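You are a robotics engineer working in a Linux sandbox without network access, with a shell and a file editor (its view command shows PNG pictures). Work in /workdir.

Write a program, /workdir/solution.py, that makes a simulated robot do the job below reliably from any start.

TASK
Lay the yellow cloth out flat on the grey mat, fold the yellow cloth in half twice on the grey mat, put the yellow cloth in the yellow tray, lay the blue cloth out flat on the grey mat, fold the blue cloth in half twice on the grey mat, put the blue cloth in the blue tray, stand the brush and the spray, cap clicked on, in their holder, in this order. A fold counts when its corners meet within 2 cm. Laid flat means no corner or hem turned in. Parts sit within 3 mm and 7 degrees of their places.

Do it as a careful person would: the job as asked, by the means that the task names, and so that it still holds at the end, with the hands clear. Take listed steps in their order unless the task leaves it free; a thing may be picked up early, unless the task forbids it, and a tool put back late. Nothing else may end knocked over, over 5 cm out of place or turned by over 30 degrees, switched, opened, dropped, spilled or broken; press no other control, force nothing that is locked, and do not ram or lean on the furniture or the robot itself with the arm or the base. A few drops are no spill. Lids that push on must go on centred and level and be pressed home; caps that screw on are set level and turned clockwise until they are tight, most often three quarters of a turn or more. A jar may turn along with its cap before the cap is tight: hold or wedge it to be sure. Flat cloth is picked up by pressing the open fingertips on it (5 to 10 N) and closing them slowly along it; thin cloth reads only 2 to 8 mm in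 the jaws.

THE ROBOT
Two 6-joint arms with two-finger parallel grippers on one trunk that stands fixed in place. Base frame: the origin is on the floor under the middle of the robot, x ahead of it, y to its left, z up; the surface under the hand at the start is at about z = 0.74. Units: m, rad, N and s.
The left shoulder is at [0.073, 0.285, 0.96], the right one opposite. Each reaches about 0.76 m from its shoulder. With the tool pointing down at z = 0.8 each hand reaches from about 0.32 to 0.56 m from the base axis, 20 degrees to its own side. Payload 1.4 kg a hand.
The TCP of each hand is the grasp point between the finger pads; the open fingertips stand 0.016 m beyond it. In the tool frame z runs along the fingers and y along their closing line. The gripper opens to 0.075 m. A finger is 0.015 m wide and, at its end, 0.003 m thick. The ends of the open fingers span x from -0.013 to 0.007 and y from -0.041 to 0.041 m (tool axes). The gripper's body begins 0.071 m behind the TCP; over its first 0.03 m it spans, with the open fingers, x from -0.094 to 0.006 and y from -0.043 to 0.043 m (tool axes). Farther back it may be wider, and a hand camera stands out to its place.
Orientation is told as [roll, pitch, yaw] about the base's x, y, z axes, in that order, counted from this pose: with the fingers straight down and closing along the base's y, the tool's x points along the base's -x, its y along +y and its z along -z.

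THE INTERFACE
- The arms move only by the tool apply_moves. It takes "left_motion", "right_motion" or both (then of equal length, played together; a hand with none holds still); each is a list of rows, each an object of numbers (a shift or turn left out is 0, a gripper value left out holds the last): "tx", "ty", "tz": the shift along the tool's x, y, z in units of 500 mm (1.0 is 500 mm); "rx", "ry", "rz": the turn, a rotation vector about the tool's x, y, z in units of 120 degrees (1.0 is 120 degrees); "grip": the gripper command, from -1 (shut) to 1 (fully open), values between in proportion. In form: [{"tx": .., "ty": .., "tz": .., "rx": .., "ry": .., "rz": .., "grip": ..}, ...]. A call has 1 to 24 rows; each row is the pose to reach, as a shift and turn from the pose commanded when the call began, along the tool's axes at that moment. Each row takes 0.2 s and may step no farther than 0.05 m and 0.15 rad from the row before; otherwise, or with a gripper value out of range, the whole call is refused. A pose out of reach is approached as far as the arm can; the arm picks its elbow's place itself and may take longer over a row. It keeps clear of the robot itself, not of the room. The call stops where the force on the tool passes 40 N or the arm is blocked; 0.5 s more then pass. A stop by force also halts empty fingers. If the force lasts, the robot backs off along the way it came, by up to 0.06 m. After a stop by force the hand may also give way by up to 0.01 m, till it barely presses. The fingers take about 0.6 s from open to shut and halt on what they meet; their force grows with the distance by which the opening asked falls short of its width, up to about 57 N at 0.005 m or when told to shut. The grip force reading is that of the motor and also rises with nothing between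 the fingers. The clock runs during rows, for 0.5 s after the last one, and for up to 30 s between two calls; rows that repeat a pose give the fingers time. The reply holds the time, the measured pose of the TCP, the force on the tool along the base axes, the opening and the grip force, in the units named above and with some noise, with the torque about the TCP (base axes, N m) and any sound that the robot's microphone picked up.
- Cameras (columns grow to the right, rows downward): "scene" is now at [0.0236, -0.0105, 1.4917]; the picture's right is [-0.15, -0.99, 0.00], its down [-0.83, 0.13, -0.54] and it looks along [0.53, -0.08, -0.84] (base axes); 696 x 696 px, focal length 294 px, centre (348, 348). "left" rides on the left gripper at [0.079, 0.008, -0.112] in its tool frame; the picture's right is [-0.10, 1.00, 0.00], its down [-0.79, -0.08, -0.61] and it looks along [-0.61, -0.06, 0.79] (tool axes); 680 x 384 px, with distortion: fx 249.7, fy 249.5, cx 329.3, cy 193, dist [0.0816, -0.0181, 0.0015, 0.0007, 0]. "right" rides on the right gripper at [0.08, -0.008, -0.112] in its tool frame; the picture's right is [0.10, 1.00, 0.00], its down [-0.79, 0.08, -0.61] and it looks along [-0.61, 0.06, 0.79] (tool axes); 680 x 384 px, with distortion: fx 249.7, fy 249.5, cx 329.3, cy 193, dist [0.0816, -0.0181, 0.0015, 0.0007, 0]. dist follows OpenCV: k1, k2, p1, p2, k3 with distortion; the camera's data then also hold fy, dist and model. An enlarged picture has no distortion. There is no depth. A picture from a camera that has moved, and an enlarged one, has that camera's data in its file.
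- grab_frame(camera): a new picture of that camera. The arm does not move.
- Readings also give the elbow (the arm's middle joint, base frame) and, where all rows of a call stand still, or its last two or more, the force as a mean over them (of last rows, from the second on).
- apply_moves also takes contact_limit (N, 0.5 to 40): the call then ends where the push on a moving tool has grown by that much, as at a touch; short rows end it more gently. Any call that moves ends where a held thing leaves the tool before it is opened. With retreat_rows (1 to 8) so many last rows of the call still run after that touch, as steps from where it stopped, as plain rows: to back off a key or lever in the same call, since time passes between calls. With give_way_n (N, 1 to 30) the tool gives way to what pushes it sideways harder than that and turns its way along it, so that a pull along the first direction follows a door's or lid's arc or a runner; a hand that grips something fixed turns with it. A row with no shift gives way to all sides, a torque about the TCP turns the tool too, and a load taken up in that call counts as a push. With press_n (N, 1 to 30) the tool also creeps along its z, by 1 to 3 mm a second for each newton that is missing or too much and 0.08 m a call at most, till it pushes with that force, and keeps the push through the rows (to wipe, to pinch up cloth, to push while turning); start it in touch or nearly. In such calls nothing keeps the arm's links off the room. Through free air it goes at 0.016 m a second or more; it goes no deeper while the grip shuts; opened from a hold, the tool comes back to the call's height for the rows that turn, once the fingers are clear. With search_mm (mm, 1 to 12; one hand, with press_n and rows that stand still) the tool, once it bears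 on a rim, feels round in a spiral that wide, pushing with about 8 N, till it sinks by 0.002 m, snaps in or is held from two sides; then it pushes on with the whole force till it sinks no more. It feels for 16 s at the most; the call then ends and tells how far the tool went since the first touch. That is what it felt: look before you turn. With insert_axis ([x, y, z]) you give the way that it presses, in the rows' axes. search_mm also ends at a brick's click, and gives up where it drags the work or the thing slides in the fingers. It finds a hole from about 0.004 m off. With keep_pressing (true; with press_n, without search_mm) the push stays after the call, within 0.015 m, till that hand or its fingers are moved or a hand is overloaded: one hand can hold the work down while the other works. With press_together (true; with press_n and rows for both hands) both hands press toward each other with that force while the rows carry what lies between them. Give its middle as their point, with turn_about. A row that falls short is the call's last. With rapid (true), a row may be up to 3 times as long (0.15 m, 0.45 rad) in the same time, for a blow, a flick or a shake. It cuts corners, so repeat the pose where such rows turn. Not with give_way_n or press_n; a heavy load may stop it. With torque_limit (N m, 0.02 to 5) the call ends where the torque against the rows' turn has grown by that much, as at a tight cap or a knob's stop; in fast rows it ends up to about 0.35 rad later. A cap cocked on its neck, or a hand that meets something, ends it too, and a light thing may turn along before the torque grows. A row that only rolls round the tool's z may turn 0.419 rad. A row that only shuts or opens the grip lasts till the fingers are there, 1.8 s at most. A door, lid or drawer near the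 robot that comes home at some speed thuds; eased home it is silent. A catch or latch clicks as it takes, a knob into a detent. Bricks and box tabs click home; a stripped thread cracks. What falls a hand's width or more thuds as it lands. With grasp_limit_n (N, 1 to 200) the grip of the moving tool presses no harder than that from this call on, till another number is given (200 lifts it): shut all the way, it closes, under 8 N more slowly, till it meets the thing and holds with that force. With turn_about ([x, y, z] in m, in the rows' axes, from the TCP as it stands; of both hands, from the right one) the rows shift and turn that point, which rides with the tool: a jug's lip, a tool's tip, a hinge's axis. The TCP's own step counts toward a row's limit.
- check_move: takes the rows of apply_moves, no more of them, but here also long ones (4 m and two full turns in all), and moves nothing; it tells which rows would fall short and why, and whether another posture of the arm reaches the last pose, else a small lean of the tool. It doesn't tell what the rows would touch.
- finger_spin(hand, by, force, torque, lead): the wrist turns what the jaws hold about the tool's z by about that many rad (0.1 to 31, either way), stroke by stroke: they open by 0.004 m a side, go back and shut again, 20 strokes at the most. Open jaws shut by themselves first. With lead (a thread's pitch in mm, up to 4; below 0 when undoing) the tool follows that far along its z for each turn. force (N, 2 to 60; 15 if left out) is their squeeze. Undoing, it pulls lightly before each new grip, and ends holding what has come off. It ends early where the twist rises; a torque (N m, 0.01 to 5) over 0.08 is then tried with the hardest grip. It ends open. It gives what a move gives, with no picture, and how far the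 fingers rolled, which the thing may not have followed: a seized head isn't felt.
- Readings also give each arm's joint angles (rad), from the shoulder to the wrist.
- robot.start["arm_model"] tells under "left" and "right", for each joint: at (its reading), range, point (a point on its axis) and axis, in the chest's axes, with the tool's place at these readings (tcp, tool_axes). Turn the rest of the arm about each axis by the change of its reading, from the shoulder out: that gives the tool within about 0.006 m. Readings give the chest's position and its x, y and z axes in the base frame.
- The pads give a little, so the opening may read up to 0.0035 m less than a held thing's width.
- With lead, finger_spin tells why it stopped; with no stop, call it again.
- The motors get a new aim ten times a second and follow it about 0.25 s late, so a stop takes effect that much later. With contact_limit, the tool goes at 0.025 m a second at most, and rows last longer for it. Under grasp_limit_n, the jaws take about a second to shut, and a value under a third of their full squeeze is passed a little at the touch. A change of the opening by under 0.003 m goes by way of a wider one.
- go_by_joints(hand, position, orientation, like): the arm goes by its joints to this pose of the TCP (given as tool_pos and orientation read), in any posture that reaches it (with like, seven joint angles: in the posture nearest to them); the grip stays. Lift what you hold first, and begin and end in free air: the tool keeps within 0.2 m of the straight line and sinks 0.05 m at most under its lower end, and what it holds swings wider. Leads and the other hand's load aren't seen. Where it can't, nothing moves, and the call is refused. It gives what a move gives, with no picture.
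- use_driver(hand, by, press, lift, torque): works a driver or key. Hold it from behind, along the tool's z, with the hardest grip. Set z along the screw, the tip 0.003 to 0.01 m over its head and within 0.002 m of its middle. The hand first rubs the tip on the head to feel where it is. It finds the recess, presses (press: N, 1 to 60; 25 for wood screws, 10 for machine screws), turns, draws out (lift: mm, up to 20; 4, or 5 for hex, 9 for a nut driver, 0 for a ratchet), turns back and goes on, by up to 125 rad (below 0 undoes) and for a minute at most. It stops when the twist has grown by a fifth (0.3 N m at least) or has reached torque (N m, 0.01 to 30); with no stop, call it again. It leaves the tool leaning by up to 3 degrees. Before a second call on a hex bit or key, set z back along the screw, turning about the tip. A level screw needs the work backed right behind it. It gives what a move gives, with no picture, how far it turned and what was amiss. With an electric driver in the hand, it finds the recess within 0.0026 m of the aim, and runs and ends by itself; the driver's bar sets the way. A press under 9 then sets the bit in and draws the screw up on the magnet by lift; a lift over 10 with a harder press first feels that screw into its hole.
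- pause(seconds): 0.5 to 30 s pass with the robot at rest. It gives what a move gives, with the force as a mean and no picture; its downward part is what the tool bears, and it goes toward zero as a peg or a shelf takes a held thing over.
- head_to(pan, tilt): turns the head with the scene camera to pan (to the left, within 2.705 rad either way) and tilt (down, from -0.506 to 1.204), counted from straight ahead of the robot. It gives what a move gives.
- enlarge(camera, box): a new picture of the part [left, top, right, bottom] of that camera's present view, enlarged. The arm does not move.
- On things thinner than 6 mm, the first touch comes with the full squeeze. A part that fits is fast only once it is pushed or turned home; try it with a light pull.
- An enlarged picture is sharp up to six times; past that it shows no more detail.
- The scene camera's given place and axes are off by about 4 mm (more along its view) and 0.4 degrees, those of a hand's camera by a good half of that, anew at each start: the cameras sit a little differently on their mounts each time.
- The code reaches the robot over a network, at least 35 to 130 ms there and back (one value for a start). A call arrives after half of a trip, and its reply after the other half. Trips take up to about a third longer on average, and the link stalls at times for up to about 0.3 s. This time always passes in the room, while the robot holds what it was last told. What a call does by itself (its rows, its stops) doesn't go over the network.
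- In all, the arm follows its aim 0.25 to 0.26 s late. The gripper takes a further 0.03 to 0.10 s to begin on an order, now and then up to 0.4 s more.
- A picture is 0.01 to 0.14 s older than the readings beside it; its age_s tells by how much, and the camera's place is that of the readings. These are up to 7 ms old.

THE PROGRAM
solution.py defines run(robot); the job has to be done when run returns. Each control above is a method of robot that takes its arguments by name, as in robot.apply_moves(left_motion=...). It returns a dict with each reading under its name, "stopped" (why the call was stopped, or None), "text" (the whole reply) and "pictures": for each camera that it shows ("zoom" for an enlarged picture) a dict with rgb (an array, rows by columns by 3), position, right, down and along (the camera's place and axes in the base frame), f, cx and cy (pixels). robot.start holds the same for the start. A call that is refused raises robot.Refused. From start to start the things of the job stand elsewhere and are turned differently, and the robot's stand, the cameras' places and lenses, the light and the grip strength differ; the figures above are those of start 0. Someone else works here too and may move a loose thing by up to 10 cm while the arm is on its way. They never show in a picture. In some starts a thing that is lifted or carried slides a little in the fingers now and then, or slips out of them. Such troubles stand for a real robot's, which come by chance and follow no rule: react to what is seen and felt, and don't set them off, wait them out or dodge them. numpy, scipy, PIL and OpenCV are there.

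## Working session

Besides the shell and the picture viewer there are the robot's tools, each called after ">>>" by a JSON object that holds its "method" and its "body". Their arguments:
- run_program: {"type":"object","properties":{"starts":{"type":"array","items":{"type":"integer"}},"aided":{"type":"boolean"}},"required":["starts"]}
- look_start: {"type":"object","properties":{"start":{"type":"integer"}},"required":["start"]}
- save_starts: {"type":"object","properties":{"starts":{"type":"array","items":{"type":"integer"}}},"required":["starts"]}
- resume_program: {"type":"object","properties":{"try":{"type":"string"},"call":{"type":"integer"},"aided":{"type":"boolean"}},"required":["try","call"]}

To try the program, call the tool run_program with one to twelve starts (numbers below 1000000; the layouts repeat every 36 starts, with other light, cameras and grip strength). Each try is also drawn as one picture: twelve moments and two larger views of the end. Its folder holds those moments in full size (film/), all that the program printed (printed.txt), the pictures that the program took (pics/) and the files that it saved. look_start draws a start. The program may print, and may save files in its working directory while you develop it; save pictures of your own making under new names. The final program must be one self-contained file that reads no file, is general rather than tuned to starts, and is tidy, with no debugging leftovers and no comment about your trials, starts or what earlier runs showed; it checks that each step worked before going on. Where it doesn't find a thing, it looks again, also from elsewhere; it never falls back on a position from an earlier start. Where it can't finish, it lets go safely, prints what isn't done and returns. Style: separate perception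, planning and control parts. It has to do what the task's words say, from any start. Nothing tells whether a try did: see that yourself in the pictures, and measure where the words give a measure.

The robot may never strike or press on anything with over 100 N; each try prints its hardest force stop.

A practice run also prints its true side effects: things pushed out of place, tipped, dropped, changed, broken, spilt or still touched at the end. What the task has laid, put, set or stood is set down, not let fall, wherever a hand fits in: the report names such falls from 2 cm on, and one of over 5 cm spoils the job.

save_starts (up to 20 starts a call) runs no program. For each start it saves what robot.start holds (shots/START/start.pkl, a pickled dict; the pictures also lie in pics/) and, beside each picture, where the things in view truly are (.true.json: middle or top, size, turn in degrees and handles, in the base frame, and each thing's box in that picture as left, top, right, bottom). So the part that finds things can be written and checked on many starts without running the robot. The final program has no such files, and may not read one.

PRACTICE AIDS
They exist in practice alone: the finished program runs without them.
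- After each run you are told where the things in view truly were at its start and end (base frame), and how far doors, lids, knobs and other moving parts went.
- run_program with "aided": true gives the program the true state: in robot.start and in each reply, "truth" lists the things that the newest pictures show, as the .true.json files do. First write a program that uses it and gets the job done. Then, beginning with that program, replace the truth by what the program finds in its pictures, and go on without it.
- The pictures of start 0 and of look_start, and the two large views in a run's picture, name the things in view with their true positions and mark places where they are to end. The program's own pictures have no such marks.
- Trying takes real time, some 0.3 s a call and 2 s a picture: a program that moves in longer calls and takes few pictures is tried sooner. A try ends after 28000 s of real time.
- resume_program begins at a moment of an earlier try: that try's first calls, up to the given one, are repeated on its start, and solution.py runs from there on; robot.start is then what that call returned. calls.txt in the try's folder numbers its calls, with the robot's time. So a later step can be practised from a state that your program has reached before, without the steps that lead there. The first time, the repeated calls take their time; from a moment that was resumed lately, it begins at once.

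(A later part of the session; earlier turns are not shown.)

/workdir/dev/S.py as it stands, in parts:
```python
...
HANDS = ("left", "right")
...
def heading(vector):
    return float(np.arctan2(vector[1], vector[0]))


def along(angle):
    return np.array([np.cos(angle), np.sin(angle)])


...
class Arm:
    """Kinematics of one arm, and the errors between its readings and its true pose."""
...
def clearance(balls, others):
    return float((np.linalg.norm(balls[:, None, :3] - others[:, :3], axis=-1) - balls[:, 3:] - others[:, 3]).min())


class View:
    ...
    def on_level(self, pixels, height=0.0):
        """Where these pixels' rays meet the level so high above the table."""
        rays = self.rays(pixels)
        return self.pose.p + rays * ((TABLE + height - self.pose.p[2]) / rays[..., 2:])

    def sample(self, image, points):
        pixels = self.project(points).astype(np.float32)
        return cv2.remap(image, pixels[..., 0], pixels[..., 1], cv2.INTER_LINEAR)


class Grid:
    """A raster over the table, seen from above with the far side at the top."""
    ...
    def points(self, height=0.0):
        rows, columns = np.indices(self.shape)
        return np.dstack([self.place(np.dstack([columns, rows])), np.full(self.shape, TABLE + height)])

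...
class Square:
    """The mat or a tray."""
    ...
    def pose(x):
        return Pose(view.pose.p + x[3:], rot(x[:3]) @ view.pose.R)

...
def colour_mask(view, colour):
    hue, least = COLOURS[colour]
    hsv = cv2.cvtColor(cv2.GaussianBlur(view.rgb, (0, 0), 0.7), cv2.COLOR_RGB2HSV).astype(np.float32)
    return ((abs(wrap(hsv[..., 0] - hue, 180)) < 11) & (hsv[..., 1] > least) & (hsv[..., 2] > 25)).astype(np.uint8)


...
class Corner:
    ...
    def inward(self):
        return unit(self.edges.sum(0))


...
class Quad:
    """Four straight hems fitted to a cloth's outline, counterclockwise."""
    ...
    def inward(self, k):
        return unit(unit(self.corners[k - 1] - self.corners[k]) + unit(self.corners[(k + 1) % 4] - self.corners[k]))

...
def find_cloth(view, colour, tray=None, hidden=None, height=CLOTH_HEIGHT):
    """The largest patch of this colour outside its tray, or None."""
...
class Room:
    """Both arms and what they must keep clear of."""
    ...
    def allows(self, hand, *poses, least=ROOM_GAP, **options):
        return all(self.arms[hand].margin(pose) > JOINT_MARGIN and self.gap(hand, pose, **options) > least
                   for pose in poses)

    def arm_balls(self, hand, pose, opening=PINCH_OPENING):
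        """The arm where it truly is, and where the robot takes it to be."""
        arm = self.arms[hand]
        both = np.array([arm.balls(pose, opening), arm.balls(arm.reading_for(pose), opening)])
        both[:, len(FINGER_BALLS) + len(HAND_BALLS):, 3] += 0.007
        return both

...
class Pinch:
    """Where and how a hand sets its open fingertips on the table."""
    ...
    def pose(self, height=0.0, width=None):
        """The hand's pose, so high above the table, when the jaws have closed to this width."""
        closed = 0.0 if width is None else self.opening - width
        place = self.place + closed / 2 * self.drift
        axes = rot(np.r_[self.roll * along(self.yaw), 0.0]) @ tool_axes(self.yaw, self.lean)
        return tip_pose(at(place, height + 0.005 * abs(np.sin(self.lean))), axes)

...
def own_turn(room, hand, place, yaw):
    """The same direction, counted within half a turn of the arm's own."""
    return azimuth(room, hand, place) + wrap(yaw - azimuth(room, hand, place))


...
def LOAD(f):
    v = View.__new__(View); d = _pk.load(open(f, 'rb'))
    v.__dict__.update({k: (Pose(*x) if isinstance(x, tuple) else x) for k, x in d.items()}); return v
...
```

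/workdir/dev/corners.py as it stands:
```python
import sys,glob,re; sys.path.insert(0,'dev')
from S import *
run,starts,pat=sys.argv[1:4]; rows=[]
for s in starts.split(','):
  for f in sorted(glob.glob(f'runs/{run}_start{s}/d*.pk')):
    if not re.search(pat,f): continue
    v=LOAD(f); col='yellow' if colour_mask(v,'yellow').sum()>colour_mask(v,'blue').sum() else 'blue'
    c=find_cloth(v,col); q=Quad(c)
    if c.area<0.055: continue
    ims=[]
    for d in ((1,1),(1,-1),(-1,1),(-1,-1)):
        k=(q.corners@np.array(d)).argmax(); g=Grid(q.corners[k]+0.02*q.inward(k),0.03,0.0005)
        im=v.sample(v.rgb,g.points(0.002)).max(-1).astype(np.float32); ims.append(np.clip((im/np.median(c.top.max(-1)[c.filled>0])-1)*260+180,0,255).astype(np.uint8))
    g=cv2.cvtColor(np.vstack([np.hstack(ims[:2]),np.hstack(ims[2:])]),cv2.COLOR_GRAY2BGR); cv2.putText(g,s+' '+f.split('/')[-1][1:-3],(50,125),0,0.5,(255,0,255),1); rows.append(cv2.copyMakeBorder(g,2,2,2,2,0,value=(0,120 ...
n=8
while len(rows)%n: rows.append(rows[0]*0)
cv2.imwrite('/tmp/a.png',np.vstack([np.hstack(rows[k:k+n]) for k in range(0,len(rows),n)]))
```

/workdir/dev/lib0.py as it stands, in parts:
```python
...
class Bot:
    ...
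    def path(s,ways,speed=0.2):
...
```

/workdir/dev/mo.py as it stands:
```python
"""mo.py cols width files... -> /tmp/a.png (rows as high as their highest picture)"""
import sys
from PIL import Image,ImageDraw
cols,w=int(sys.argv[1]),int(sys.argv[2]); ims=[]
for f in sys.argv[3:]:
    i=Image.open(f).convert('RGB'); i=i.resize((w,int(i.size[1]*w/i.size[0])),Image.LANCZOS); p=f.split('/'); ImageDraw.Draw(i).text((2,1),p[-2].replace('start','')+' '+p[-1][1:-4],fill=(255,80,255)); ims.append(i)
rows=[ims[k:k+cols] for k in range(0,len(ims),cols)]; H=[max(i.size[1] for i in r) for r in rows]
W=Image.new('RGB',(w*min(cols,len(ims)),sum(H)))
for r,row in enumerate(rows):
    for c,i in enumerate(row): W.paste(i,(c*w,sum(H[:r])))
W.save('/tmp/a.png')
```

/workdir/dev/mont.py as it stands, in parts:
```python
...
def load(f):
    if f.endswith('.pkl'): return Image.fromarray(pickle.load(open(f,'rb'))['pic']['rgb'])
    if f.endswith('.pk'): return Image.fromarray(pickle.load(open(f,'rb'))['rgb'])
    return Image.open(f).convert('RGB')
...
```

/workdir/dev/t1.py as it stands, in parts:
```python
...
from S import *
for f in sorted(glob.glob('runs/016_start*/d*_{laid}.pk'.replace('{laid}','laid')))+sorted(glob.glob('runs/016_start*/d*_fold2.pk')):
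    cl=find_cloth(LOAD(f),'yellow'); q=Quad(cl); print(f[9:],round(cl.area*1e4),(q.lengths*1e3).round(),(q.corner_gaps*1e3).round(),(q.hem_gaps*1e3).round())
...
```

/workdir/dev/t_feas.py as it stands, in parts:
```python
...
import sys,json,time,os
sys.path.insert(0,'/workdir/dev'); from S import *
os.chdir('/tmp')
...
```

View /tmp/a.png

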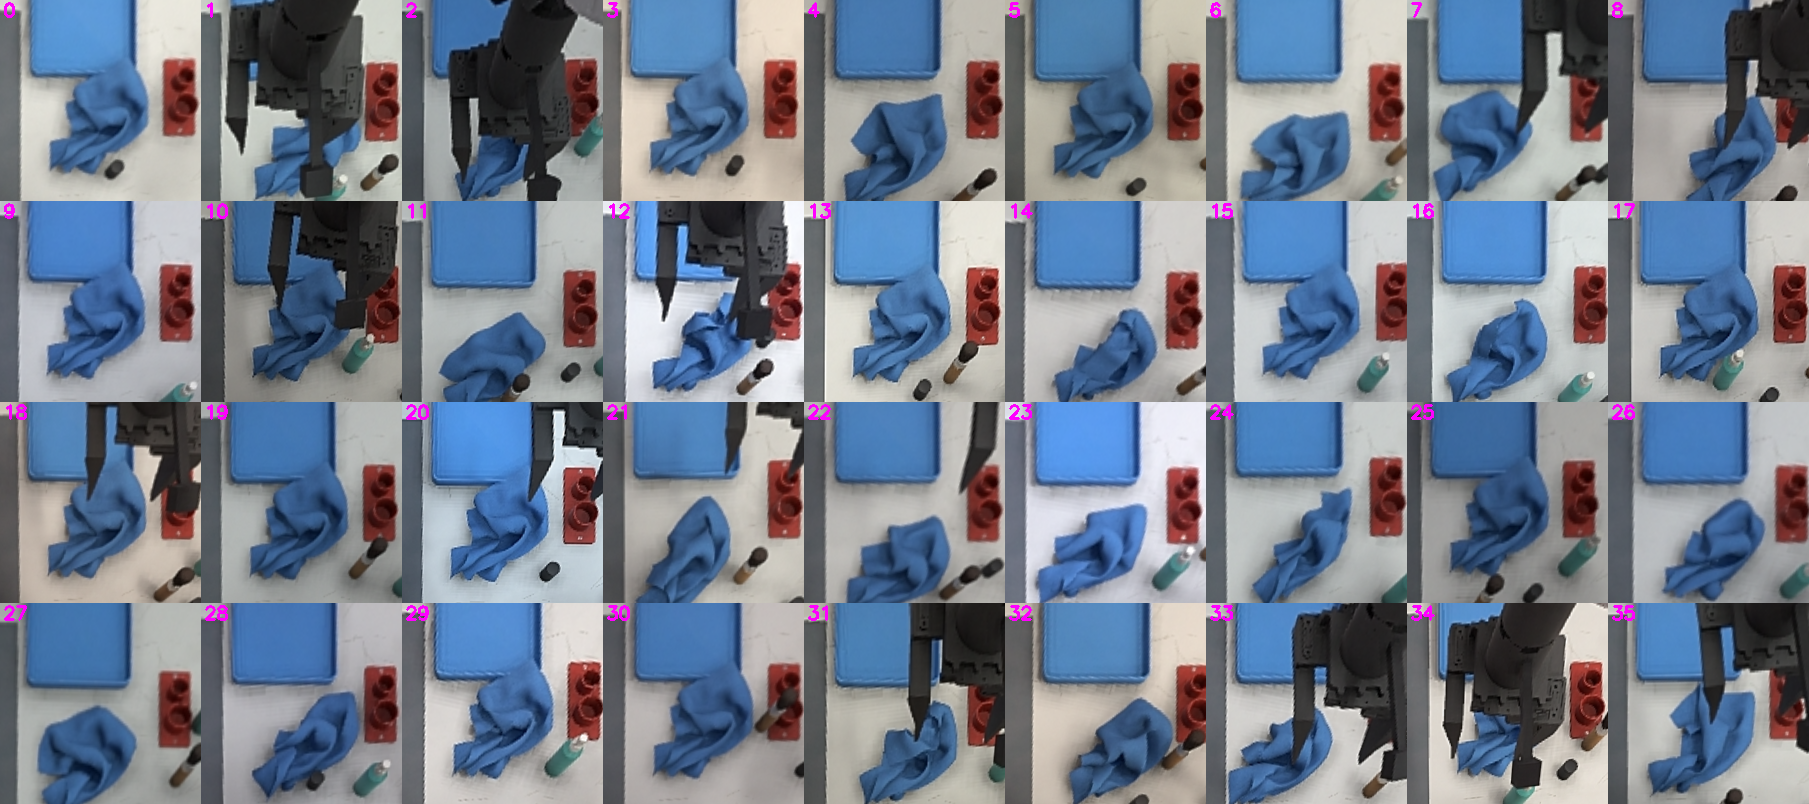

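```bash
cd /workdir && ls runs/033_start10 runs/033_start9 | grep -E "snap_r|corner|hang.pk" | tr '\n' ' '; cat > /tmp/c.py <<'E'
import sys,glob,re; sys.path.insert(0,'/workdir/dev')
from S import *
rows=[]
for run in sys.argv[1:]:
    ims=[]
    for f in sorted(glob.glob(f'/workdir/runs/{run}/d*.pk')):
        if not re.search('hang|corner|stretch|drag|shift',f): continue
        v=LOAD(f); col='yellow' if colour_mask(v,'yellow').sum()>colour_mask(v,'blue').sum() else 'blue'
        c=find_cloth(v,col); q=Quad(c)
        if c.area<0.055: continue
        col_=[]
        order=np.argsort([heading(k-q.middle) for k in q.corners])
        for k in order:
            g=Grid(q.corners[k]+0.02*q.inward(k),0.03,0.0005); im=v.sample(v.rgb,g.points(0.002)).astype(np.float32).max(-1)
            im=np.clip(im/np.percentile(im,90)*300-70,0,255).astype(np.uint8); col_.append(im)
        im=cv2.cvtColor(np.vstack(col_),cv2.COLOR_GRAY2BGR); cv2.putText(im,f.split('/')[-1][1:-3].replace('corner_',''),(2,12),0,0.45,(255,0,255),1); ims.append(im)
    rows.append(np.hstack(ims))
W=max(r.shape[1] for r in rows); cv2.imwrite('/tmp/a.png',np.vstack([np.pad(r,((0,6),(0,W-r.shape[1]),(0,0))) for r in rows]))
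E
cp /tmp/c.py dev/corners.py; python3 dev/corners.py 033_start10 033_start9
```

```text
d008_hang.pk d010_snap_raised.jpg d011_snap_reopened.jpg d012_corner_lift.pk d013_corner_lift.jpg d014_hang.pk d018_snap_raised.jpg d019_snap_reopened.jpg d020_corner_lift.pk d021_corner_lift.jpg d022_snap_raised.jpg d023_snap_reopened.jpg d024_corner_lift.pk d025_corner_lift.jpg d026_hang.pk d028_snap_raised.jpg d029_snap_reopened.jpg d030_corner_lift.pk d031_corner_lift.jpg d032_hang.pk d006_hang.pk d008_snap_raised.jpg d009_snap_reopened.jpg d010_corner_lift.pk d011_corner_lift.jpg d012_corner_pull.pk d013_corner_pull.jpg d016_snap_raised.jpg d017_snap_reopened.jpg d018_corner_lift.pk d019_corner_lift.jpg d020_snap_raised.jpg d021_snap_reopened.jpg d022_corner_lift.pk d023_corner_lift.jpg d024_snap_raised.jpg d025_snap_reopened.jpg d026_corner_lift.pk d027_corner_lift.jpg d028_hang.pk 
```

View /tmp/a.png

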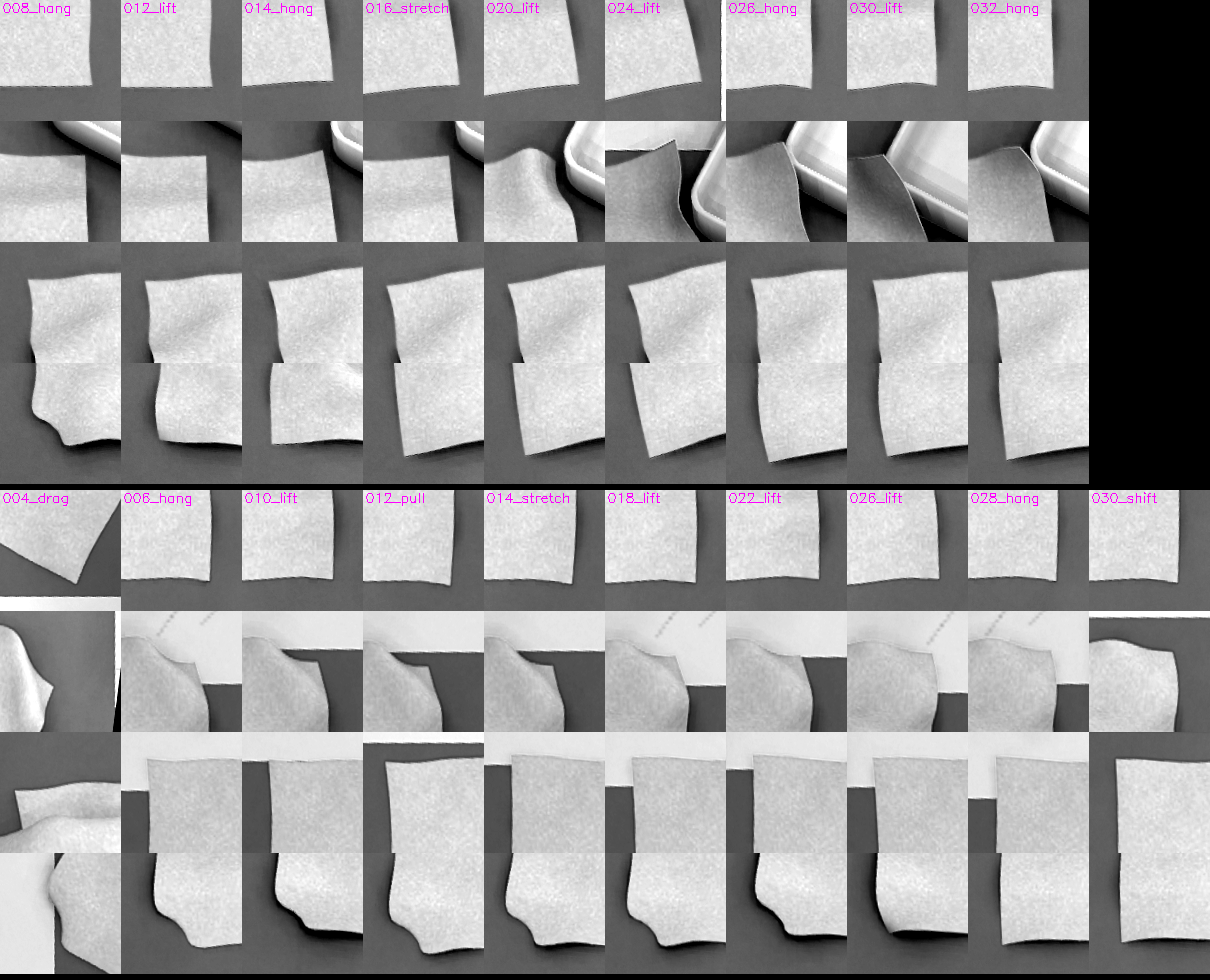

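```bash
cd /workdir && ls runs/02[6-9]*/ runs/03[0-2]*/ | grep -E "snap|film|:" | tr '\n' ' ' | cut -c1-2500
```

```text
runs/026_start0/: film film.png runs/026_start7/: film film.png runs/027_start0/: d003_film_closed.jpg d004_film_lifted.jpg d005_film_start.jpg d007_film_s4.jpg d008_film_s5.jpg d009_film_s6.jpg d010_film_s7.jpg d011_film_s8.jpg d012_film_open.jpg d013_film_free.jpg film film.png runs/028_start0/: film film.png runs/029_start0/: film film.png runs/030_start0/: film film.png runs/031_start0/: film film.png runs/032_start0/: d006_snap_raised.jpg d007_snap_reopened.jpg film film.png 
```

```bash
cd /workdir && python3 dev/mo.py 5 370 runs/027_start0/d0*_film_*.jpg; ls runs/028_start0 runs/029_start0 runs/030_start0 runs/031_start0 | grep jpg | tr '\n' ' '
```

```text
d002_heap.jpg d003_pinch.jpg d004_pinch.jpg d005_pinch.jpg d006_pinch.jpg d008_heap.jpg d002_heap.jpg d004_fold1.jpg d005_test.jpg d006_test.jpg d007_test.jpg d008_test.jpg d010_fold1.jpg d002_heap.jpg d003_cure.jpg d005_heap.jpg d002_heap.jpg d003_cure.jpg d005_heap.jpg 
```

View /tmp/a.png

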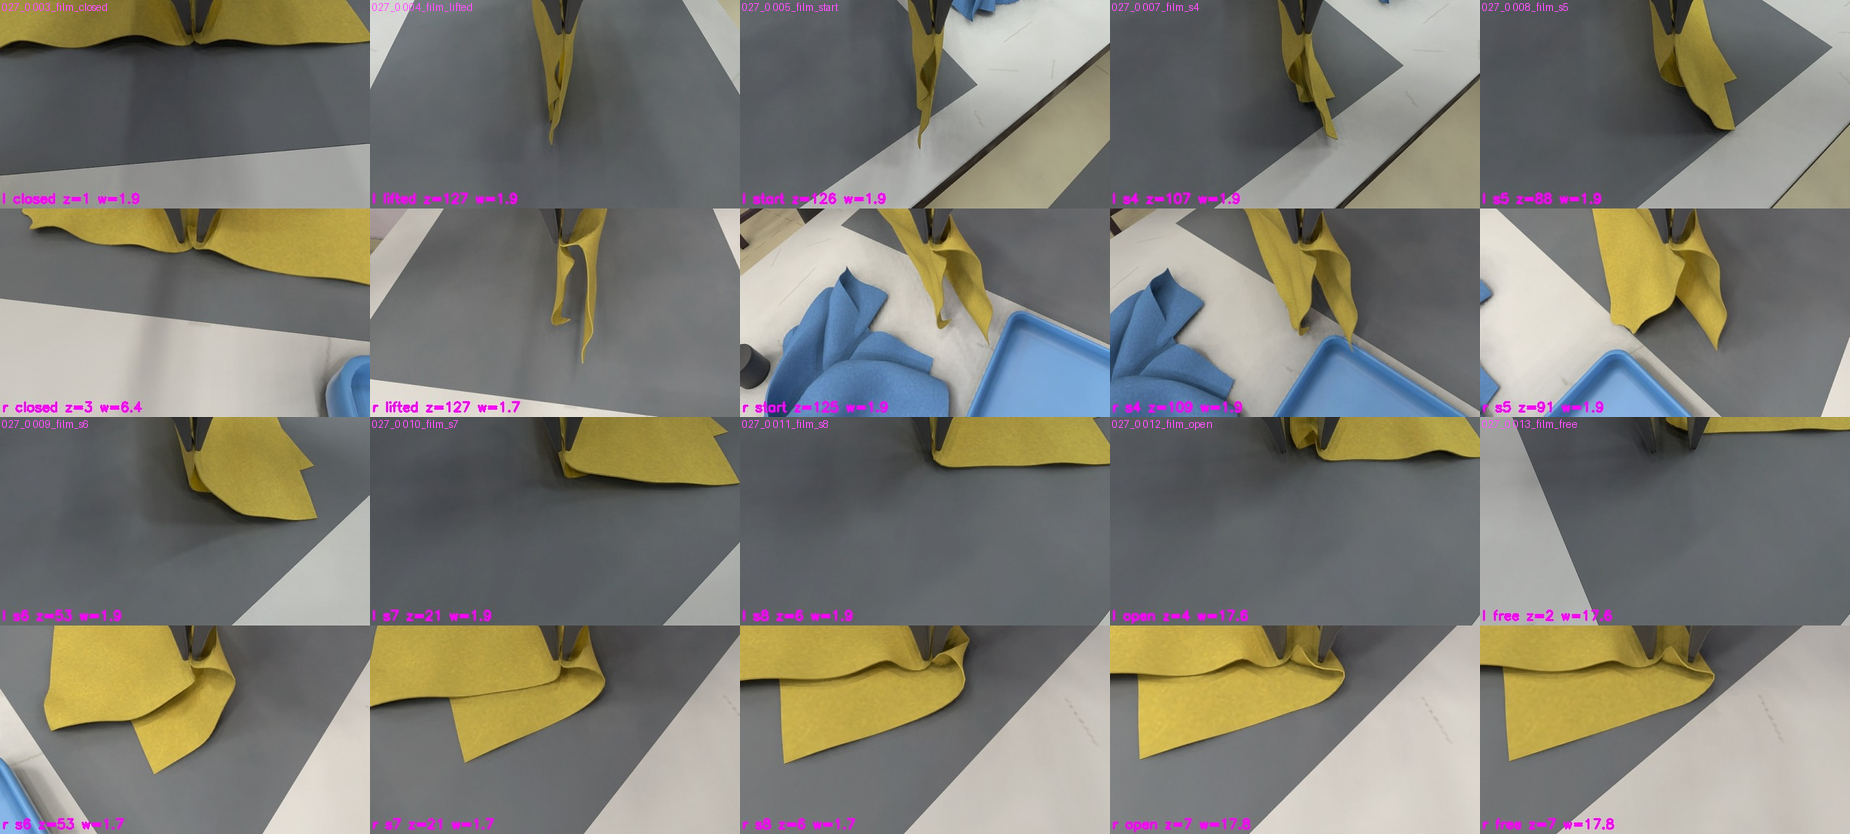

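```bash
cd /workdir && for s in 0 1 10 12 24 4 7 9; do echo "== $s"; grep -A12 "^ fold1" runs/033_start$s/log.txt | grep -E "fold1|closed|carried|landed" | sed -e 's/ g=[0-9]*//g' -e 's/ t=[0-9.]*//' -e 's/F=\[[^]]*\]//g' | cut -c1-150 | grep -v SEEN | head -14; done | head -90
```

```text
== 0
 fold1 60.0 {'left': ([0.436, 0.102], 0.2), 'right': ([0.433, -0.123], 0.2)}
 landed 7.0 l [0.434 0.103] z=-0.0 tilt=-0.5 w=49.4  | r [ 0.43  -0.125] z=1.1 tilt=0.3 w=50.3  #117 miss [[-1.8, 0.7], [-2.3, -1.6]]
 closed l [0.436 0.101] z=0.3 tilt=-0.3 w=2.4  | r [ 0.433 -0.124] z=1.1 tilt=0.2 w=2.8  #118
 carried l [0.435 0.103] z=120.6 tilt=-0.4 w=2.3  | r [ 0.432 -0.124] z=120.9 tilt=0.5 w=1.9  #119
 carried l [0.359 0.075] z=8.6 tilt=-0.4 w=2.4  | r [ 0.552 -0.034] z=8.9 tilt=-12.8 w=1.9  #121
 carried l [0.355 0.085] z=7.8 tilt=0.1 w=18.0  | r [ 0.555 -0.031] z=12.0 tilt=-13.3 w=17.6  #124
 carried l [0.371 0.11 ] z=9.6 tilt=0.1 w=18.0  | r [ 0.568 -0.005] z=12.2 tilt=-18.4 w=17.6  #126
 landed 23.0 l [0.462 0.034] z=-4.5 tilt=-0.9 w=50.6  | r [ 0.411 -0.061] z=-6.4 tilt=0.7 w=49.9  #136 miss [[-2.2, 2.0], [-6.0, -5.7]]
 closed l [0.463 0.032] z=-4.5 tilt=-0.7 w=2.8  | r [ 0.419 -0.054] z=-6.5 tilt=0.2 w=4.3  #137
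== 1
 fold1 -70.0 {'left': ([0.458, 0.237], 0.2), 'right': ([0.432, 0.012], 0.2)}
 landed 7.0 l [0.456 0.238] z=1.4 tilt=-0.5 w=50.2  | r [0.43  0.011] z=0.3 tilt=0.1 w=50.2  #109 miss [[-2.6, 0.2], [-1.6, -0.2]]
 closed l [0.461 0.237] z=1.4 tilt=0.3 w=1.7  | r [0.432 0.012] z=0.4 tilt=-0.1 w=2.1  #110
 carried l [0.457 0.239] z=120.6 tilt=-0.8 w=1.7  | r [0.431 0.01 ] z=119.2 tilt=0.5 w=2.2  #111
 carried l [0.535 0.066] z=5.4 tilt=4.8 w=1.7  | r [ 0.323 -0.01 ] z=4.2 tilt=5.4 w=2.2  #113
 carried l [0.533 0.065] z=4.8 tilt=4.4 w=17.9  | r [ 0.321 -0.019] z=8.6 tilt=4.9 w=18.3  #116
 carried l [0.545 0.037] z=7.3 tilt=10.3 w=18.0  | r [ 0.332 -0.045] z=12.2 tilt=0.2 w=18.3  #118
 landed 7.0 l [0.527 0.112] z=2.5 tilt=-0.3 w=49.6  | r [0.309 0.059] z=0.6 tilt=-0.7 w=50.4  #127 miss [[-0.4, 0.5], [-1.7, -1.3]]
 closed l [0.517 0.113] z=2.4 tilt=-3.0 w=4.6  | r [0.311 0.059] z=0.8 tilt=-1.1 w=3.0  #128
 carried l [0.247 0.21 ] z=211.4 tilt=-1.3 w=2.0  | r [0.249 0.001] z=209.0 tilt=-0.2 w=1.9  #129
 fold1 -70.0 {'left': ([0.418, 0.201], 0.2), 'right': ([0.441, -0.021], 0.2)}
 landed 7.0 l [0.415 0.201] z=1.5 tilt=-0.4 w=49.6  | r [ 0.441 -0.022] z=0.8 tilt=0.2 w=50.4  #233 miss [[-2.7, -0.5], [-0.3, -0.9]]
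 closed l [0.416 0.201] z=1.6 tilt=-0.2 w=1.7  | r [ 0.44  -0.022] z=1.3 tilt=0.2 w=3.8  #234
 carried l [0.414 0.202] z=117.4 tilt=-0.9 w=1.7  | r [ 0.439 -0.022] z=115.6 tilt=0.7 w=2.0  #235
== 10
 fold1 -70.0 {'left': ([0.432, 0.269], 0.2), 'right': ([0.446, 0.042], 0.3)}
 landed 7.0 l [0.431 0.269] z=1.2 tilt=-0.1 w=49.8  | r [0.445 0.042] z=2.6 tilt=0.2 w=49.3  #223 miss [[-0.8, -0.1], [-1.5, 0.1]]
 closed l [0.432 0.27 ] z=1.2 tilt=-0.1 w=5.6  | r [0.444 0.043] z=2.5 tilt=0.4 w=1.6  #224
 carried l [0.431 0.269] z=120.7 tilt=-0.4 w=1.7  | r [0.447 0.04 ] z=121.7 tilt=-4.3 w=1.6  #225
 carried l [0.562 0.11 ] z=6.7 tilt=9.6 w=1.8  | r [0.349 0.035] z=9.5 tilt=1.0 w=1.8  #227
 carried l [0.565 0.105] z=13.8 tilt=10.1 w=17.8  | r [0.344 0.025] z=5.1 tilt=-0.3 w=17.7  #230
 carried l [0.572 0.078] z=12.8 tilt=10.4 w=17.8  | r [ 0.355 -0.002] z=7.7 tilt=-0.1 w=17.7  #232
 landed 23.0 l [0.423 0.165] z=-3.0 tilt=-1.0 w=49.8  | r [0.452 0.066] z=-2.2 tilt=1.0 w=49.5  #242 miss [[-5.7, 2.5], [-5.8, -2.3]]
 closed l [0.424 0.161] z=-2.4 tilt=-1.5 w=5.9  | r [0.451 0.067] z=-2.3 tilt=1.4 w=6.0  #243
== 12
 fold1 60.0 {'left': ([0.454, 0.162], 0.2), 'right': ([0.452, -0.065], 0.2)}
 landed 7.0 l [0.454 0.161] z=1.1 tilt=0.1 w=49.9  | r [ 0.451 -0.065] z=-0.3 tilt=0.3 w=50.4  #77 miss [[0.3, -0.7], [-1.1, -0.7]]
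 closed l [0.453 0.161] z=0.9 tilt=0.1 w=4.7  | r [ 0.451 -0.066] z=-0.5 tilt=0.3 w=1.5  #78
 carried l [0.453 0.162] z=119.8 tilt=-0.4 w=1.7  | r [ 0.452 -0.067] z=121.4 tilt=0.3 w=1.5  #79
 carried l [0.358 0.107] z=6.0 tilt=-0.2 w=1.7  | r [ 0.555 -0.006] z=12.3 tilt=-19.1 w=1.5  #81
 carried l [0.355 0.114] z=6.9 tilt=-0.0 w=18.0  | r [ 0.556 -0.002] z=12.6 tilt=-19.0 w=17.7  #84
 carried l [0.37  0.138] z=10.7 tilt=-0.1 w=18.0  | r [0.571 0.021] z=14.5 tilt=-24.3 w=17.7  #86
 landed 28.0 l [0.456 0.062] z=-7.5 tilt=-1.5 w=49.5  | r [ 0.408 -0.037] z=-9.7 tilt=1.6 w=49.7  #94 miss [[-5.9, 3.6], [-11.3, -4.4]]
 closed l [0.457 0.059] z=-7.3 tilt=-1.5 w=6.1  | r [ 0.412 -0.034] z=-9.8 tilt=1.4 w=4.0  #95
 fold1 60.0 {'left': ([0.461, 0.146], 0.2), 'right': ([0.443, -0.073], 0.2)}
 landed 7.0 l [0.46  0.146] z=1.0 tilt=-0.4 w=49.5  | r [ 0.442 -0.072] z=-0.0 tilt=0.1 w=49.8  #208 miss [[-1.0, -0.4], [-0.2, 1.1]]
 closed l [0.463 0.147] z=1.0 tilt=0.1 w=1.6  | r [ 0.442 -0.072] z=0.2 tilt=0.2 w=5.7  #209
 carried l [0.458 0.148] z=120.2 tilt=-0.7 w=1.6  | r [ 0.442 -0.074] z=120.7 tilt=0.3 w=2.3  #210
 carried l [0.36  0.106] z=5.4 tilt=-0.1 w=1.6  | r [ 0.553 -0.004] z=9.7 tilt=-16.5 w=2.4  #212
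== 24
 fold1 -100.0 {'left': ([0.51, 0.086], 0.2), 'right': ([0.511, -0.138], 0.2)}
 landed 7.0 l [0.509 0.086] z=-2.0 tilt=-0.4 w=49.7  | r [ 0.51  -0.138] z=0.6 tilt=0.2 w=49.7  #104 miss [[-0.8, 0.1], [-1.1, -0.3]]
 closed l [0.51  0.086] z=-2.5 tilt=-0.5 w=1.8  | r [ 0.511 -0.138] z=0.7 tilt=0.1 w=1.9  #105
 carried l [0.509 0.088] z=119.2 tilt=4.5 w=1.8  | r [ 0.51 -0.14] z=118.5 tilt=0.5 w=1.9  #106
 carried l [ 0.392 -0.053] z=10.4 tilt=-11.7 w=1.7  | r [ 0.612 -0.086] z=9.4 tilt=-21.0 w=1.9  #108
 carried l [ 0.386 -0.052] z=8.1 tilt=-11.0 w=17.8  | r [ 0.611 -0.089] z=6.8 tilt=-20.1 w=17.5  #111
 carried l [ 0.382 -0.081] z=11.5 tilt=-11.2 w=17.8  | r [ 0.602 -0.118] z=6.6 tilt=-18.9 w=17.9  #113
 landed 28.0 l [0.511 0.025] z=-11.0 tilt=-1.7 w=49.8  | r [ 0.499 -0.079] z=-11.1 tilt=1.8 w=49.8  #123 miss [[-6.8, 2.9], [-7.8, -4.4]]
== 4
 fold1 -80.0 {'left': ([0.542, 0.078], 0.5), 'right': ([0.534, -0.148], 0.2)}
 landed 7.0 l [0.543 0.078] z=1.2 tilt=0.3 w=50.1  | r [ 0.533 -0.151] z=-0.4 tilt=0.4 w=50.1  #76 miss [[0.8, -0.1], [-1.2, -2.4]]
 closed l [0.541 0.076] z=1.0 tilt=-0.2 w=5.5  | r [ 0.535 -0.149] z=-0.4 tilt=0.1 w=2.5  #77
 carried l [0.541 0.079] z=118.2 tilt=4.5 w=1.5  | r [ 0.532 -0.15 ] z=118.2 tilt=-4.7 w=1.9  #78
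 carried l [ 0.63  -0.018] z=8.9 tilt=35.2 w=1.9  | r [ 0.411 -0.052] z=4.8 tilt=0.6 w=1.9  #80
 carried l [ 0.632 -0.021] z=13.3 tilt=35.8 w=17.9  | r [ 0.402 -0.061] z=5.2 tilt=-0.2 w=17.7  #83
 carried l [ 0.636 -0.046] z=13.7 tilt=41.2 w=17.8  | r [ 0.408 -0.089] z=10.8 tilt=11.0 w=17.7  #85
 landed 23.0 l [0.519 0.053] z=-4.8 tilt=-1.0 w=49.6  | r [ 0.522 -0.052] z=-6.5 tilt=1.0 w=49.7  #95 miss [[-4.0, 2.2], [-3.8, -3.8]]
 fold1 -80.0 {'left': ([0.519, 0.102], 0.2), 'right': ([0.528, -0.121], 0.2)}
 landed 7.0 l [0.52  0.102] z=0.6 tilt=-0.3 w=50.2  | r [ 0.526 -0.124] z=0.1 tilt=-0.2 w=49.3  #221 miss [[1.0, 0.2], [-2.0, -3.3]]
 closed l [0.519 0.101] z=0.7 tilt=-0.3 w=2.5  | r [ 0.523 -0.125] z=-0.1 tilt=0.6 w=1.7  #222
 carried l [0.517 0.104] z=119.3 tilt=4.5 w=2.5  | r [ 0.522 -0.126] z=109.4 tilt=-2.8 w=1.7  #223
 carried l [ 0.629 -0.018] z=10.8 tilt=30.8 w=2.5  | r [ 0.399 -0.048] z=1.7 tilt=6.6 w=1.7  #225
 carried l [ 0.633 -0.022] z=12.7 tilt=35.9 w=18.4  | r [ 0.401 -0.053] z=3.1 tilt=6.8 w=17.5  #228
== 7
 fold1 -60.0 {'left': ([0.481, 0.091], 0.2), 'right': ([0.438, -0.132], 0.2)}
 landed 7.0 l [0.482 0.091] z=4.0 tilt=0.7 w=49.5  | r [ 0.437 -0.132] z=0.5 tilt=0.2 w=49.5  #243 miss [[1.3, 0.2], [-0.6, -0.0]]
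 closed l [0.476 0.092] z=3.6 tilt=-0.5 w=1.6  | r [ 0.437 -0.131] z=0.7 tilt=0.5 w=2.3  #244
 carried l [0.477 0.093] z=113.3 tilt=-1.7 w=1.6  | r [ 0.44  -0.133] z=115.7 tilt=-1.8 w=2.3  #245
 carried l [ 0.584 -0.005] z=6.9 tilt=23.9 w=1.6  | r [ 0.392 -0.118] z=1.6 tilt=-0.3 w=2.3  #247
 carried l [ 0.586 -0.009] z=9.4 tilt=24.0 w=17.5  | r [ 0.396 -0.124] z=3.2 tilt=-0.7 w=18.4  #250
 carried l [ 0.6   -0.033] z=10.9 tilt=28.8 w=17.5  | r [ 0.408 -0.152] z=7.7 tilt=-1.1 w=18.4  #252
 landed 18.0 l [0.455 0.024] z=1.1 tilt=-0.1 w=49.5  | r [ 0.495 -0.077] z=-0.8 tilt=0.9 w=50.0  #262 miss [[-3.2, 3.5], [-3.1, -3.4]]
 closed l [0.456 0.021] z=0.8 tilt=-0.4 w=2.8  | r [ 0.495 -0.074] z=-1.2 tilt=0.8 w=5.3  #263
== 9
 fold1 60.0 {'left': ([0.51, 0.165], 0.2), 'right': ([0.513, -0.06], 0.3)}
 landed 7.0 l [0.51  0.165] z=0.9 tilt=-0.1 w=50.3  | r [ 0.512 -0.06 ] z=1.3 tilt=0.3 w=50.1  #208 miss [[-0.6, 0.2], [-1.2, 0.1]]
 closed l [0.509 0.165] z=1.1 tilt=-0.1 w=1.9  | r [ 0.514 -0.06 ] z=1.1 tilt=0.2 w=2.0  #209
 carried l [0.509 0.167] z=120.6 tilt=-0.5 w=1.9  | r [ 0.512 -0.061] z=123.5 tilt=-4.9 w=2.0  #210
 carried l [0.389 0.106] z=5.6 tilt=-0.1 w=1.9  | r [ 0.587 -0.005] z=12.0 tilt=-22.6 w=2.0  #212
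```

```bash
cd /workdir && cat > /tmp/f.py <<'E'
import sys; sys.path.insert(0,'/workdir/dev')
from S import *
import time
arms={h:Arm(h) for h in HANDS}
def best(room,mid,ang,half=0.05,leans=np.arange(-0.6,0.91,0.1)):
    d=along(ang); out=[]
    for far,near in (('left','right'),('right','left')):
        P={far:mid+half*d,near:mid-half*d}; opts={}
        for h in HANDS:
            opts[h]=[]
            for yaw in (ang,ang+np.pi):
                for l in leans:
                    p=Pinch(P[h],own_turn(room,h,P[h],yaw),l)
                    if room.allows(h,p.pose(),p.pose(0.04)): opts[h].append((p,room.arm_balls(h,p.pose(),0.05)))
        for (a,ba),(b,bb) in itertools.product(opts[far],opts[near]):
            c=min(clearance(x,y) for x,y in zip(ba,bb))
            if c>0.02: out.append((max(abs(a.lean-0.1),abs(b.lean-0.1)),far[0],round(a.lean,1),round(b.lean,1),int(np.degrees(a.yaw)),int(np.degrees(b.yaw))))
    return min(out)[1:] if out else None
for ang in (0,15,-15,30,-30,45,-45):
    print('angle',ang)
    for y in (-0.06,0.0,0.06,0.12,0.18):
        room=Room(arms,Square(np.array([0.45,max(y,-0.04)]),0.0))
        print('  y',y,[ (lambda r: r and f'{r[0]} {r[1]:+.1f} {r[2]:+.1f} {r[3]} {r[4]}')(best(room,np.array([x,y]),np.radians(ang))) for x in (0.32,0.36,0.40,0.44,0.48)])
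E
python3 /tmp/f.py
```

```text
angle 0
  y -0.06 [None, None, None, None, None]
  y 0.0 [None, None, None, None, None]
  y 0.06 [None, None, None, None, None]
  y 0.12 [None, None, None, None, None]
  y 0.18 [None, None, None, None, None]
angle 15
  y -0.06 [None, None, None, None, None]
  y 0.0 [None, None, None, None, None]
  y 0.06 [None, None, None, None, None]
  y 0.12 [None, None, None, None, None]
  y 0.18 [None, None, None, None, None]
angle -15
  y -0.06 [None, None, None, None, None]
  y 0.0 [None, None, None, None, None]
  y 0.06 [None, None, None, None, None]
  y 0.12 [None, None, None, None, None]
  y 0.18 [None, None, None, None, None]
angle 30
  y -0.06 [None, None, None, None, None]
  y 0.0 [None, None, None, None, None]
  y 0.06 [None, None, None, None, None]
  y 0.12 [None, None, 'l -0.3 +0.7 30 30', None, None]
  y 0.18 [None, None, 'l -0.4 +0.6 29 29', 'l -0.2 +0.8 30 29', None]
angle -30
  y -0.06 [None, None, None, None, None]
  y 0.0 [None, None, None, None, None]
  y 0.06 [None, None, None, None, None]
  y 0.12 [None, None, None, None, None]
  y 0.18 [None, None, None, None, None]
angle 45
  y -0.06 [None, 'l +0.5 +0.6 -135 44', 'l +0.4 +0.7 -135 44', None, None]
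  y 0.0 [None, 'l +0.5 +0.6 -135 45', 'l +0.5 +0.6 -135 44', 'l +0.2 +0.8 -135 44', None]
  y 0.06 [None, 'l -0.4 +0.6 44 44', 'l -0.4 +0.6 45 45', 'l -0.2 +0.8 45 45', 'l +0.2 +0.8 -135 45']
  y 0.12 [None, 'l -0.4 +0.6 44 44', 'l -0.4 +0.6 45 44', 'l -0.3 +0.7 44 45', None]
  y 0.18 [None, 'l -0.4 +0.6 45 44', 'l -0.4 +0.6 44 44', 'l -0.3 +0.7 44 44', None]
angle -45
  y -0.06 [None, 'r -0.4 +0.6 -44 -44', 'r -0.4 +0.6 -45 -45', 'r -0.2 +0.8 -45 -45', 'r +0.2 +0.8 135 -45']
  y 0.0 [None, 'r +0.5 +0.6 135 -45', 'r +0.5 +0.6 135 -44', 'r +0.2 +0.8 135 -44', None]
  y 0.06 [None, 'r +0.5 +0.6 135 -44', 'r +0.4 +0.7 135 -44', None, None]
  y 0.12 [None, None, None, None, None]
  y 0.18 [None, None, None, None, None]
```

```bash
cd /workdir && cat >> /tmp/f.py <<'E'
E
python3 - <<'E'
import re
s=open('/tmp/f.py').read().split('for ang in')[0]
exec(s)
import json
mats=set()
for k in range(36):
    t=json.load(open(f'/workdir/shots/{k}/pics/000_scene.true.json')); t=t if isinstance(t,list) else t['things']
    m=[x for x in t if x['name']=='grey mat' and 'top' in x]
    if m: mats.add((m[0]['top'][0],m[0]['top'][1],k))
d={}
for x,y,k in mats: d.setdefault((x,y),[]).append(k)
print(sorted(d.items()))
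for ang in (0,15,-15):
    print('angle',ang)
    for y in (-0.16,-0.1,-0.04,0.0,0.04,0.1,0.16,0.22,0.28):
        room=Room(arms,Square(np.array([0.45,max(y-0.1,-0.04)]),0.0))
        print('  y',y,[ (lambda r: r and f'{r[0]} {r[1]:+.1f} {r[2]:+.1f} {r[3]} {r[4]}')(best(room,np.array([x,y]),np.radians(ang),0.113)) for x in (0.38,0.41,0.44,0.47,0.50)])
E
```

```text
[((0.383, 0.01), [5]), ((0.433, 0.01), [32, 22, 0, 30]), ((0.433, 0.06), [12, 18, 20]), ((0.433, 0.11), [28, 21, 11, 35, 1]), ((0.433, 0.16), [10]), ((0.483, -0.04), [14]), ((0.483, 0.01), [6, 29, 7]), ((0.483, 0.06), [8, 26, 19, 34, 9]), ((0.483, 0.11), [17, 16, 3]), ((0.483, 0.16), [15, 31]), ((0.533, -0.04), [4]), ((0.533, 0.01), [25, 24, 33, 23]), ((0.533, 0.11), [13, 27, 2])]
angle 0
  y -0.16 [None, None, None, None, 'r +0.5 +0.8 0 0']
  y -0.1 [None, None, None, 'r +0.5 +0.6 0 0', 'r +0.6 +0.7 0 0']
  y -0.04 [None, None, None, 'r +0.6 +0.6 0 0', 'r +0.7 +0.7 0 0']
  y 0.0 [None, None, None, 'l +0.7 +0.6 0 0', 'l +0.8 +0.7 0 0']
  y 0.04 [None, None, None, 'l +0.6 +0.6 0 0', 'l +0.7 +0.7 0 0']
  y 0.1 [None, None, None, 'l +0.5 +0.6 0 0', 'l +0.6 +0.7 0 0']
  y 0.16 [None, None, None, None, 'l +0.5 +0.8 0 0']
  y 0.22 [None, None, None, None, None]
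  y 0.28 [None, None, None, None, None]
angle 15
  y -0.16 [None, None, None, None, None]
  y -0.1 [None, None, None, None, None]
  y -0.04 [None, None, None, 'l +0.8 +0.6 14 14', None]
  y 0.0 [None, None, None, 'l +0.6 +0.3 15 14', 'l +0.8 +0.6 15 14']
  y 0.04 [None, None, None, 'l +0.5 +0.3 15 14', 'l +0.7 +0.5 14 15']
  y 0.1 [None, None, None, 'l +0.4 +0.3 14 15', 'l +0.5 +0.4 14 14']
  y 0.16 [None, None, None, 'l +0.3 +0.4 14 15', 'l +0.5 +0.5 14 14']
  y 0.22 [None, None, None, 'l +0.3 +0.6 15 14', 'l +0.4 +0.7 15 14']
  y 0.28 [None, None, None, None, None]
angle -15
  y -0.16 [None, None, None, 'r +0.3 +0.4 -14 -15', 'r +0.5 +0.5 -14 -14']
  y -0.1 [None, None, None, 'r +0.4 +0.3 -14 -15', 'r +0.5 +0.4 -14 -14']
  y -0.04 [None, None, None, 'r +0.5 +0.3 -15 -14', 'r +0.7 +0.5 -14 -15']
  y 0.0 [None, None, None, 'r +0.6 +0.3 -15 -14', 'r +0.8 +0.6 -15 -14']
  y 0.04 [None, None, None, 'r +0.8 +0.6 -14 -14', None]
  y 0.1 [None, None, None, None, None]
  y 0.16 [None, None, None, None, None]
  y 0.22 [None, None, None, None, None]
  y 0.28 [None, None, None, None, None]
```

```bash
cd /workdir && ls runs/033_start{4,9,10}/ | grep -E "fold2|tray|empty|snap_(closed|down)|:" | tr '\n' ' '; cat > dev/tray.py <<'E'
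"""tray.py runs... : fold2 picture, then tray picture and its contrast."""
import sys,glob; sys.path.insert(0,'/workdir/dev')
from S import *
rows=[]
for run in sys.argv[1:]:
    d=f'/workdir/runs/{run}/'; ts=sorted(glob.glob(d+'d*_tray.pk'))
    for t in ts:
        f2=[f for f in sorted(glob.glob(d+'d*_fold2.pk')) if f<t][-1]; v=LOAD(t); w=LOAD(f2)
        col='yellow' if colour_mask(v,'yellow').sum()>colour_mask(v,'blue').sum() else 'blue'
        def con(u,mid):
            im=u.sample(u.rgb,Grid(mid,0.1,0.0006).points(0.008)); g=im.max(-1).astype(np.float32); h=len(g)
            return im[...,::-1],cv2.cvtColor(np.clip((g/np.median(g[h//3:-h//3,h//3:-h//3])-1)*400+150,0,255).astype(np.uint8),cv2.COLOR_GRAY2BGR)
        a=con(w,find_cloth(w,col).middle); b=con(v,v.on_level(np.array(v.rgb.shape[1::-1])/2)[:2])
        r=np.hstack([a[1],*b]); cv2.putText(r,run[4:]+' '+t.split('/')[-1][:4],(3,14),0,0.5,(255,0,255),1); rows.append(r)
if len(rows)>2:
    rows+=[rows[0]*0]*(len(rows)%2); rows=[np.hstack(rows[k:k+2]) for k in range(0,len(rows),2)]
cv2.imwrite('/tmp/a.png',np.vstack(rows))
E
python3 dev/tray.py 033_start4 033_start9 033_start10
```

```text
runs/033_start10/: d040_snap_down.jpg d042_fold2.pk d043_fold2.jpg d044_empty.pk d045_snap_closed.jpg d046_snap_down.jpg d047_tray.pk runs/033_start4/: d032_snap_down.jpg d034_fold2.pk d035_fold2.jpg d036_empty.pk d037_snap_closed.jpg d038_snap_down.jpg d039_tray.pk runs/033_start9/: d040_snap_down.jpg d042_fold2.pk d043_fold2.jpg d044_empty.pk d045_snap_closed.jpg d046_snap_down.jpg d047_tray.pk 
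```

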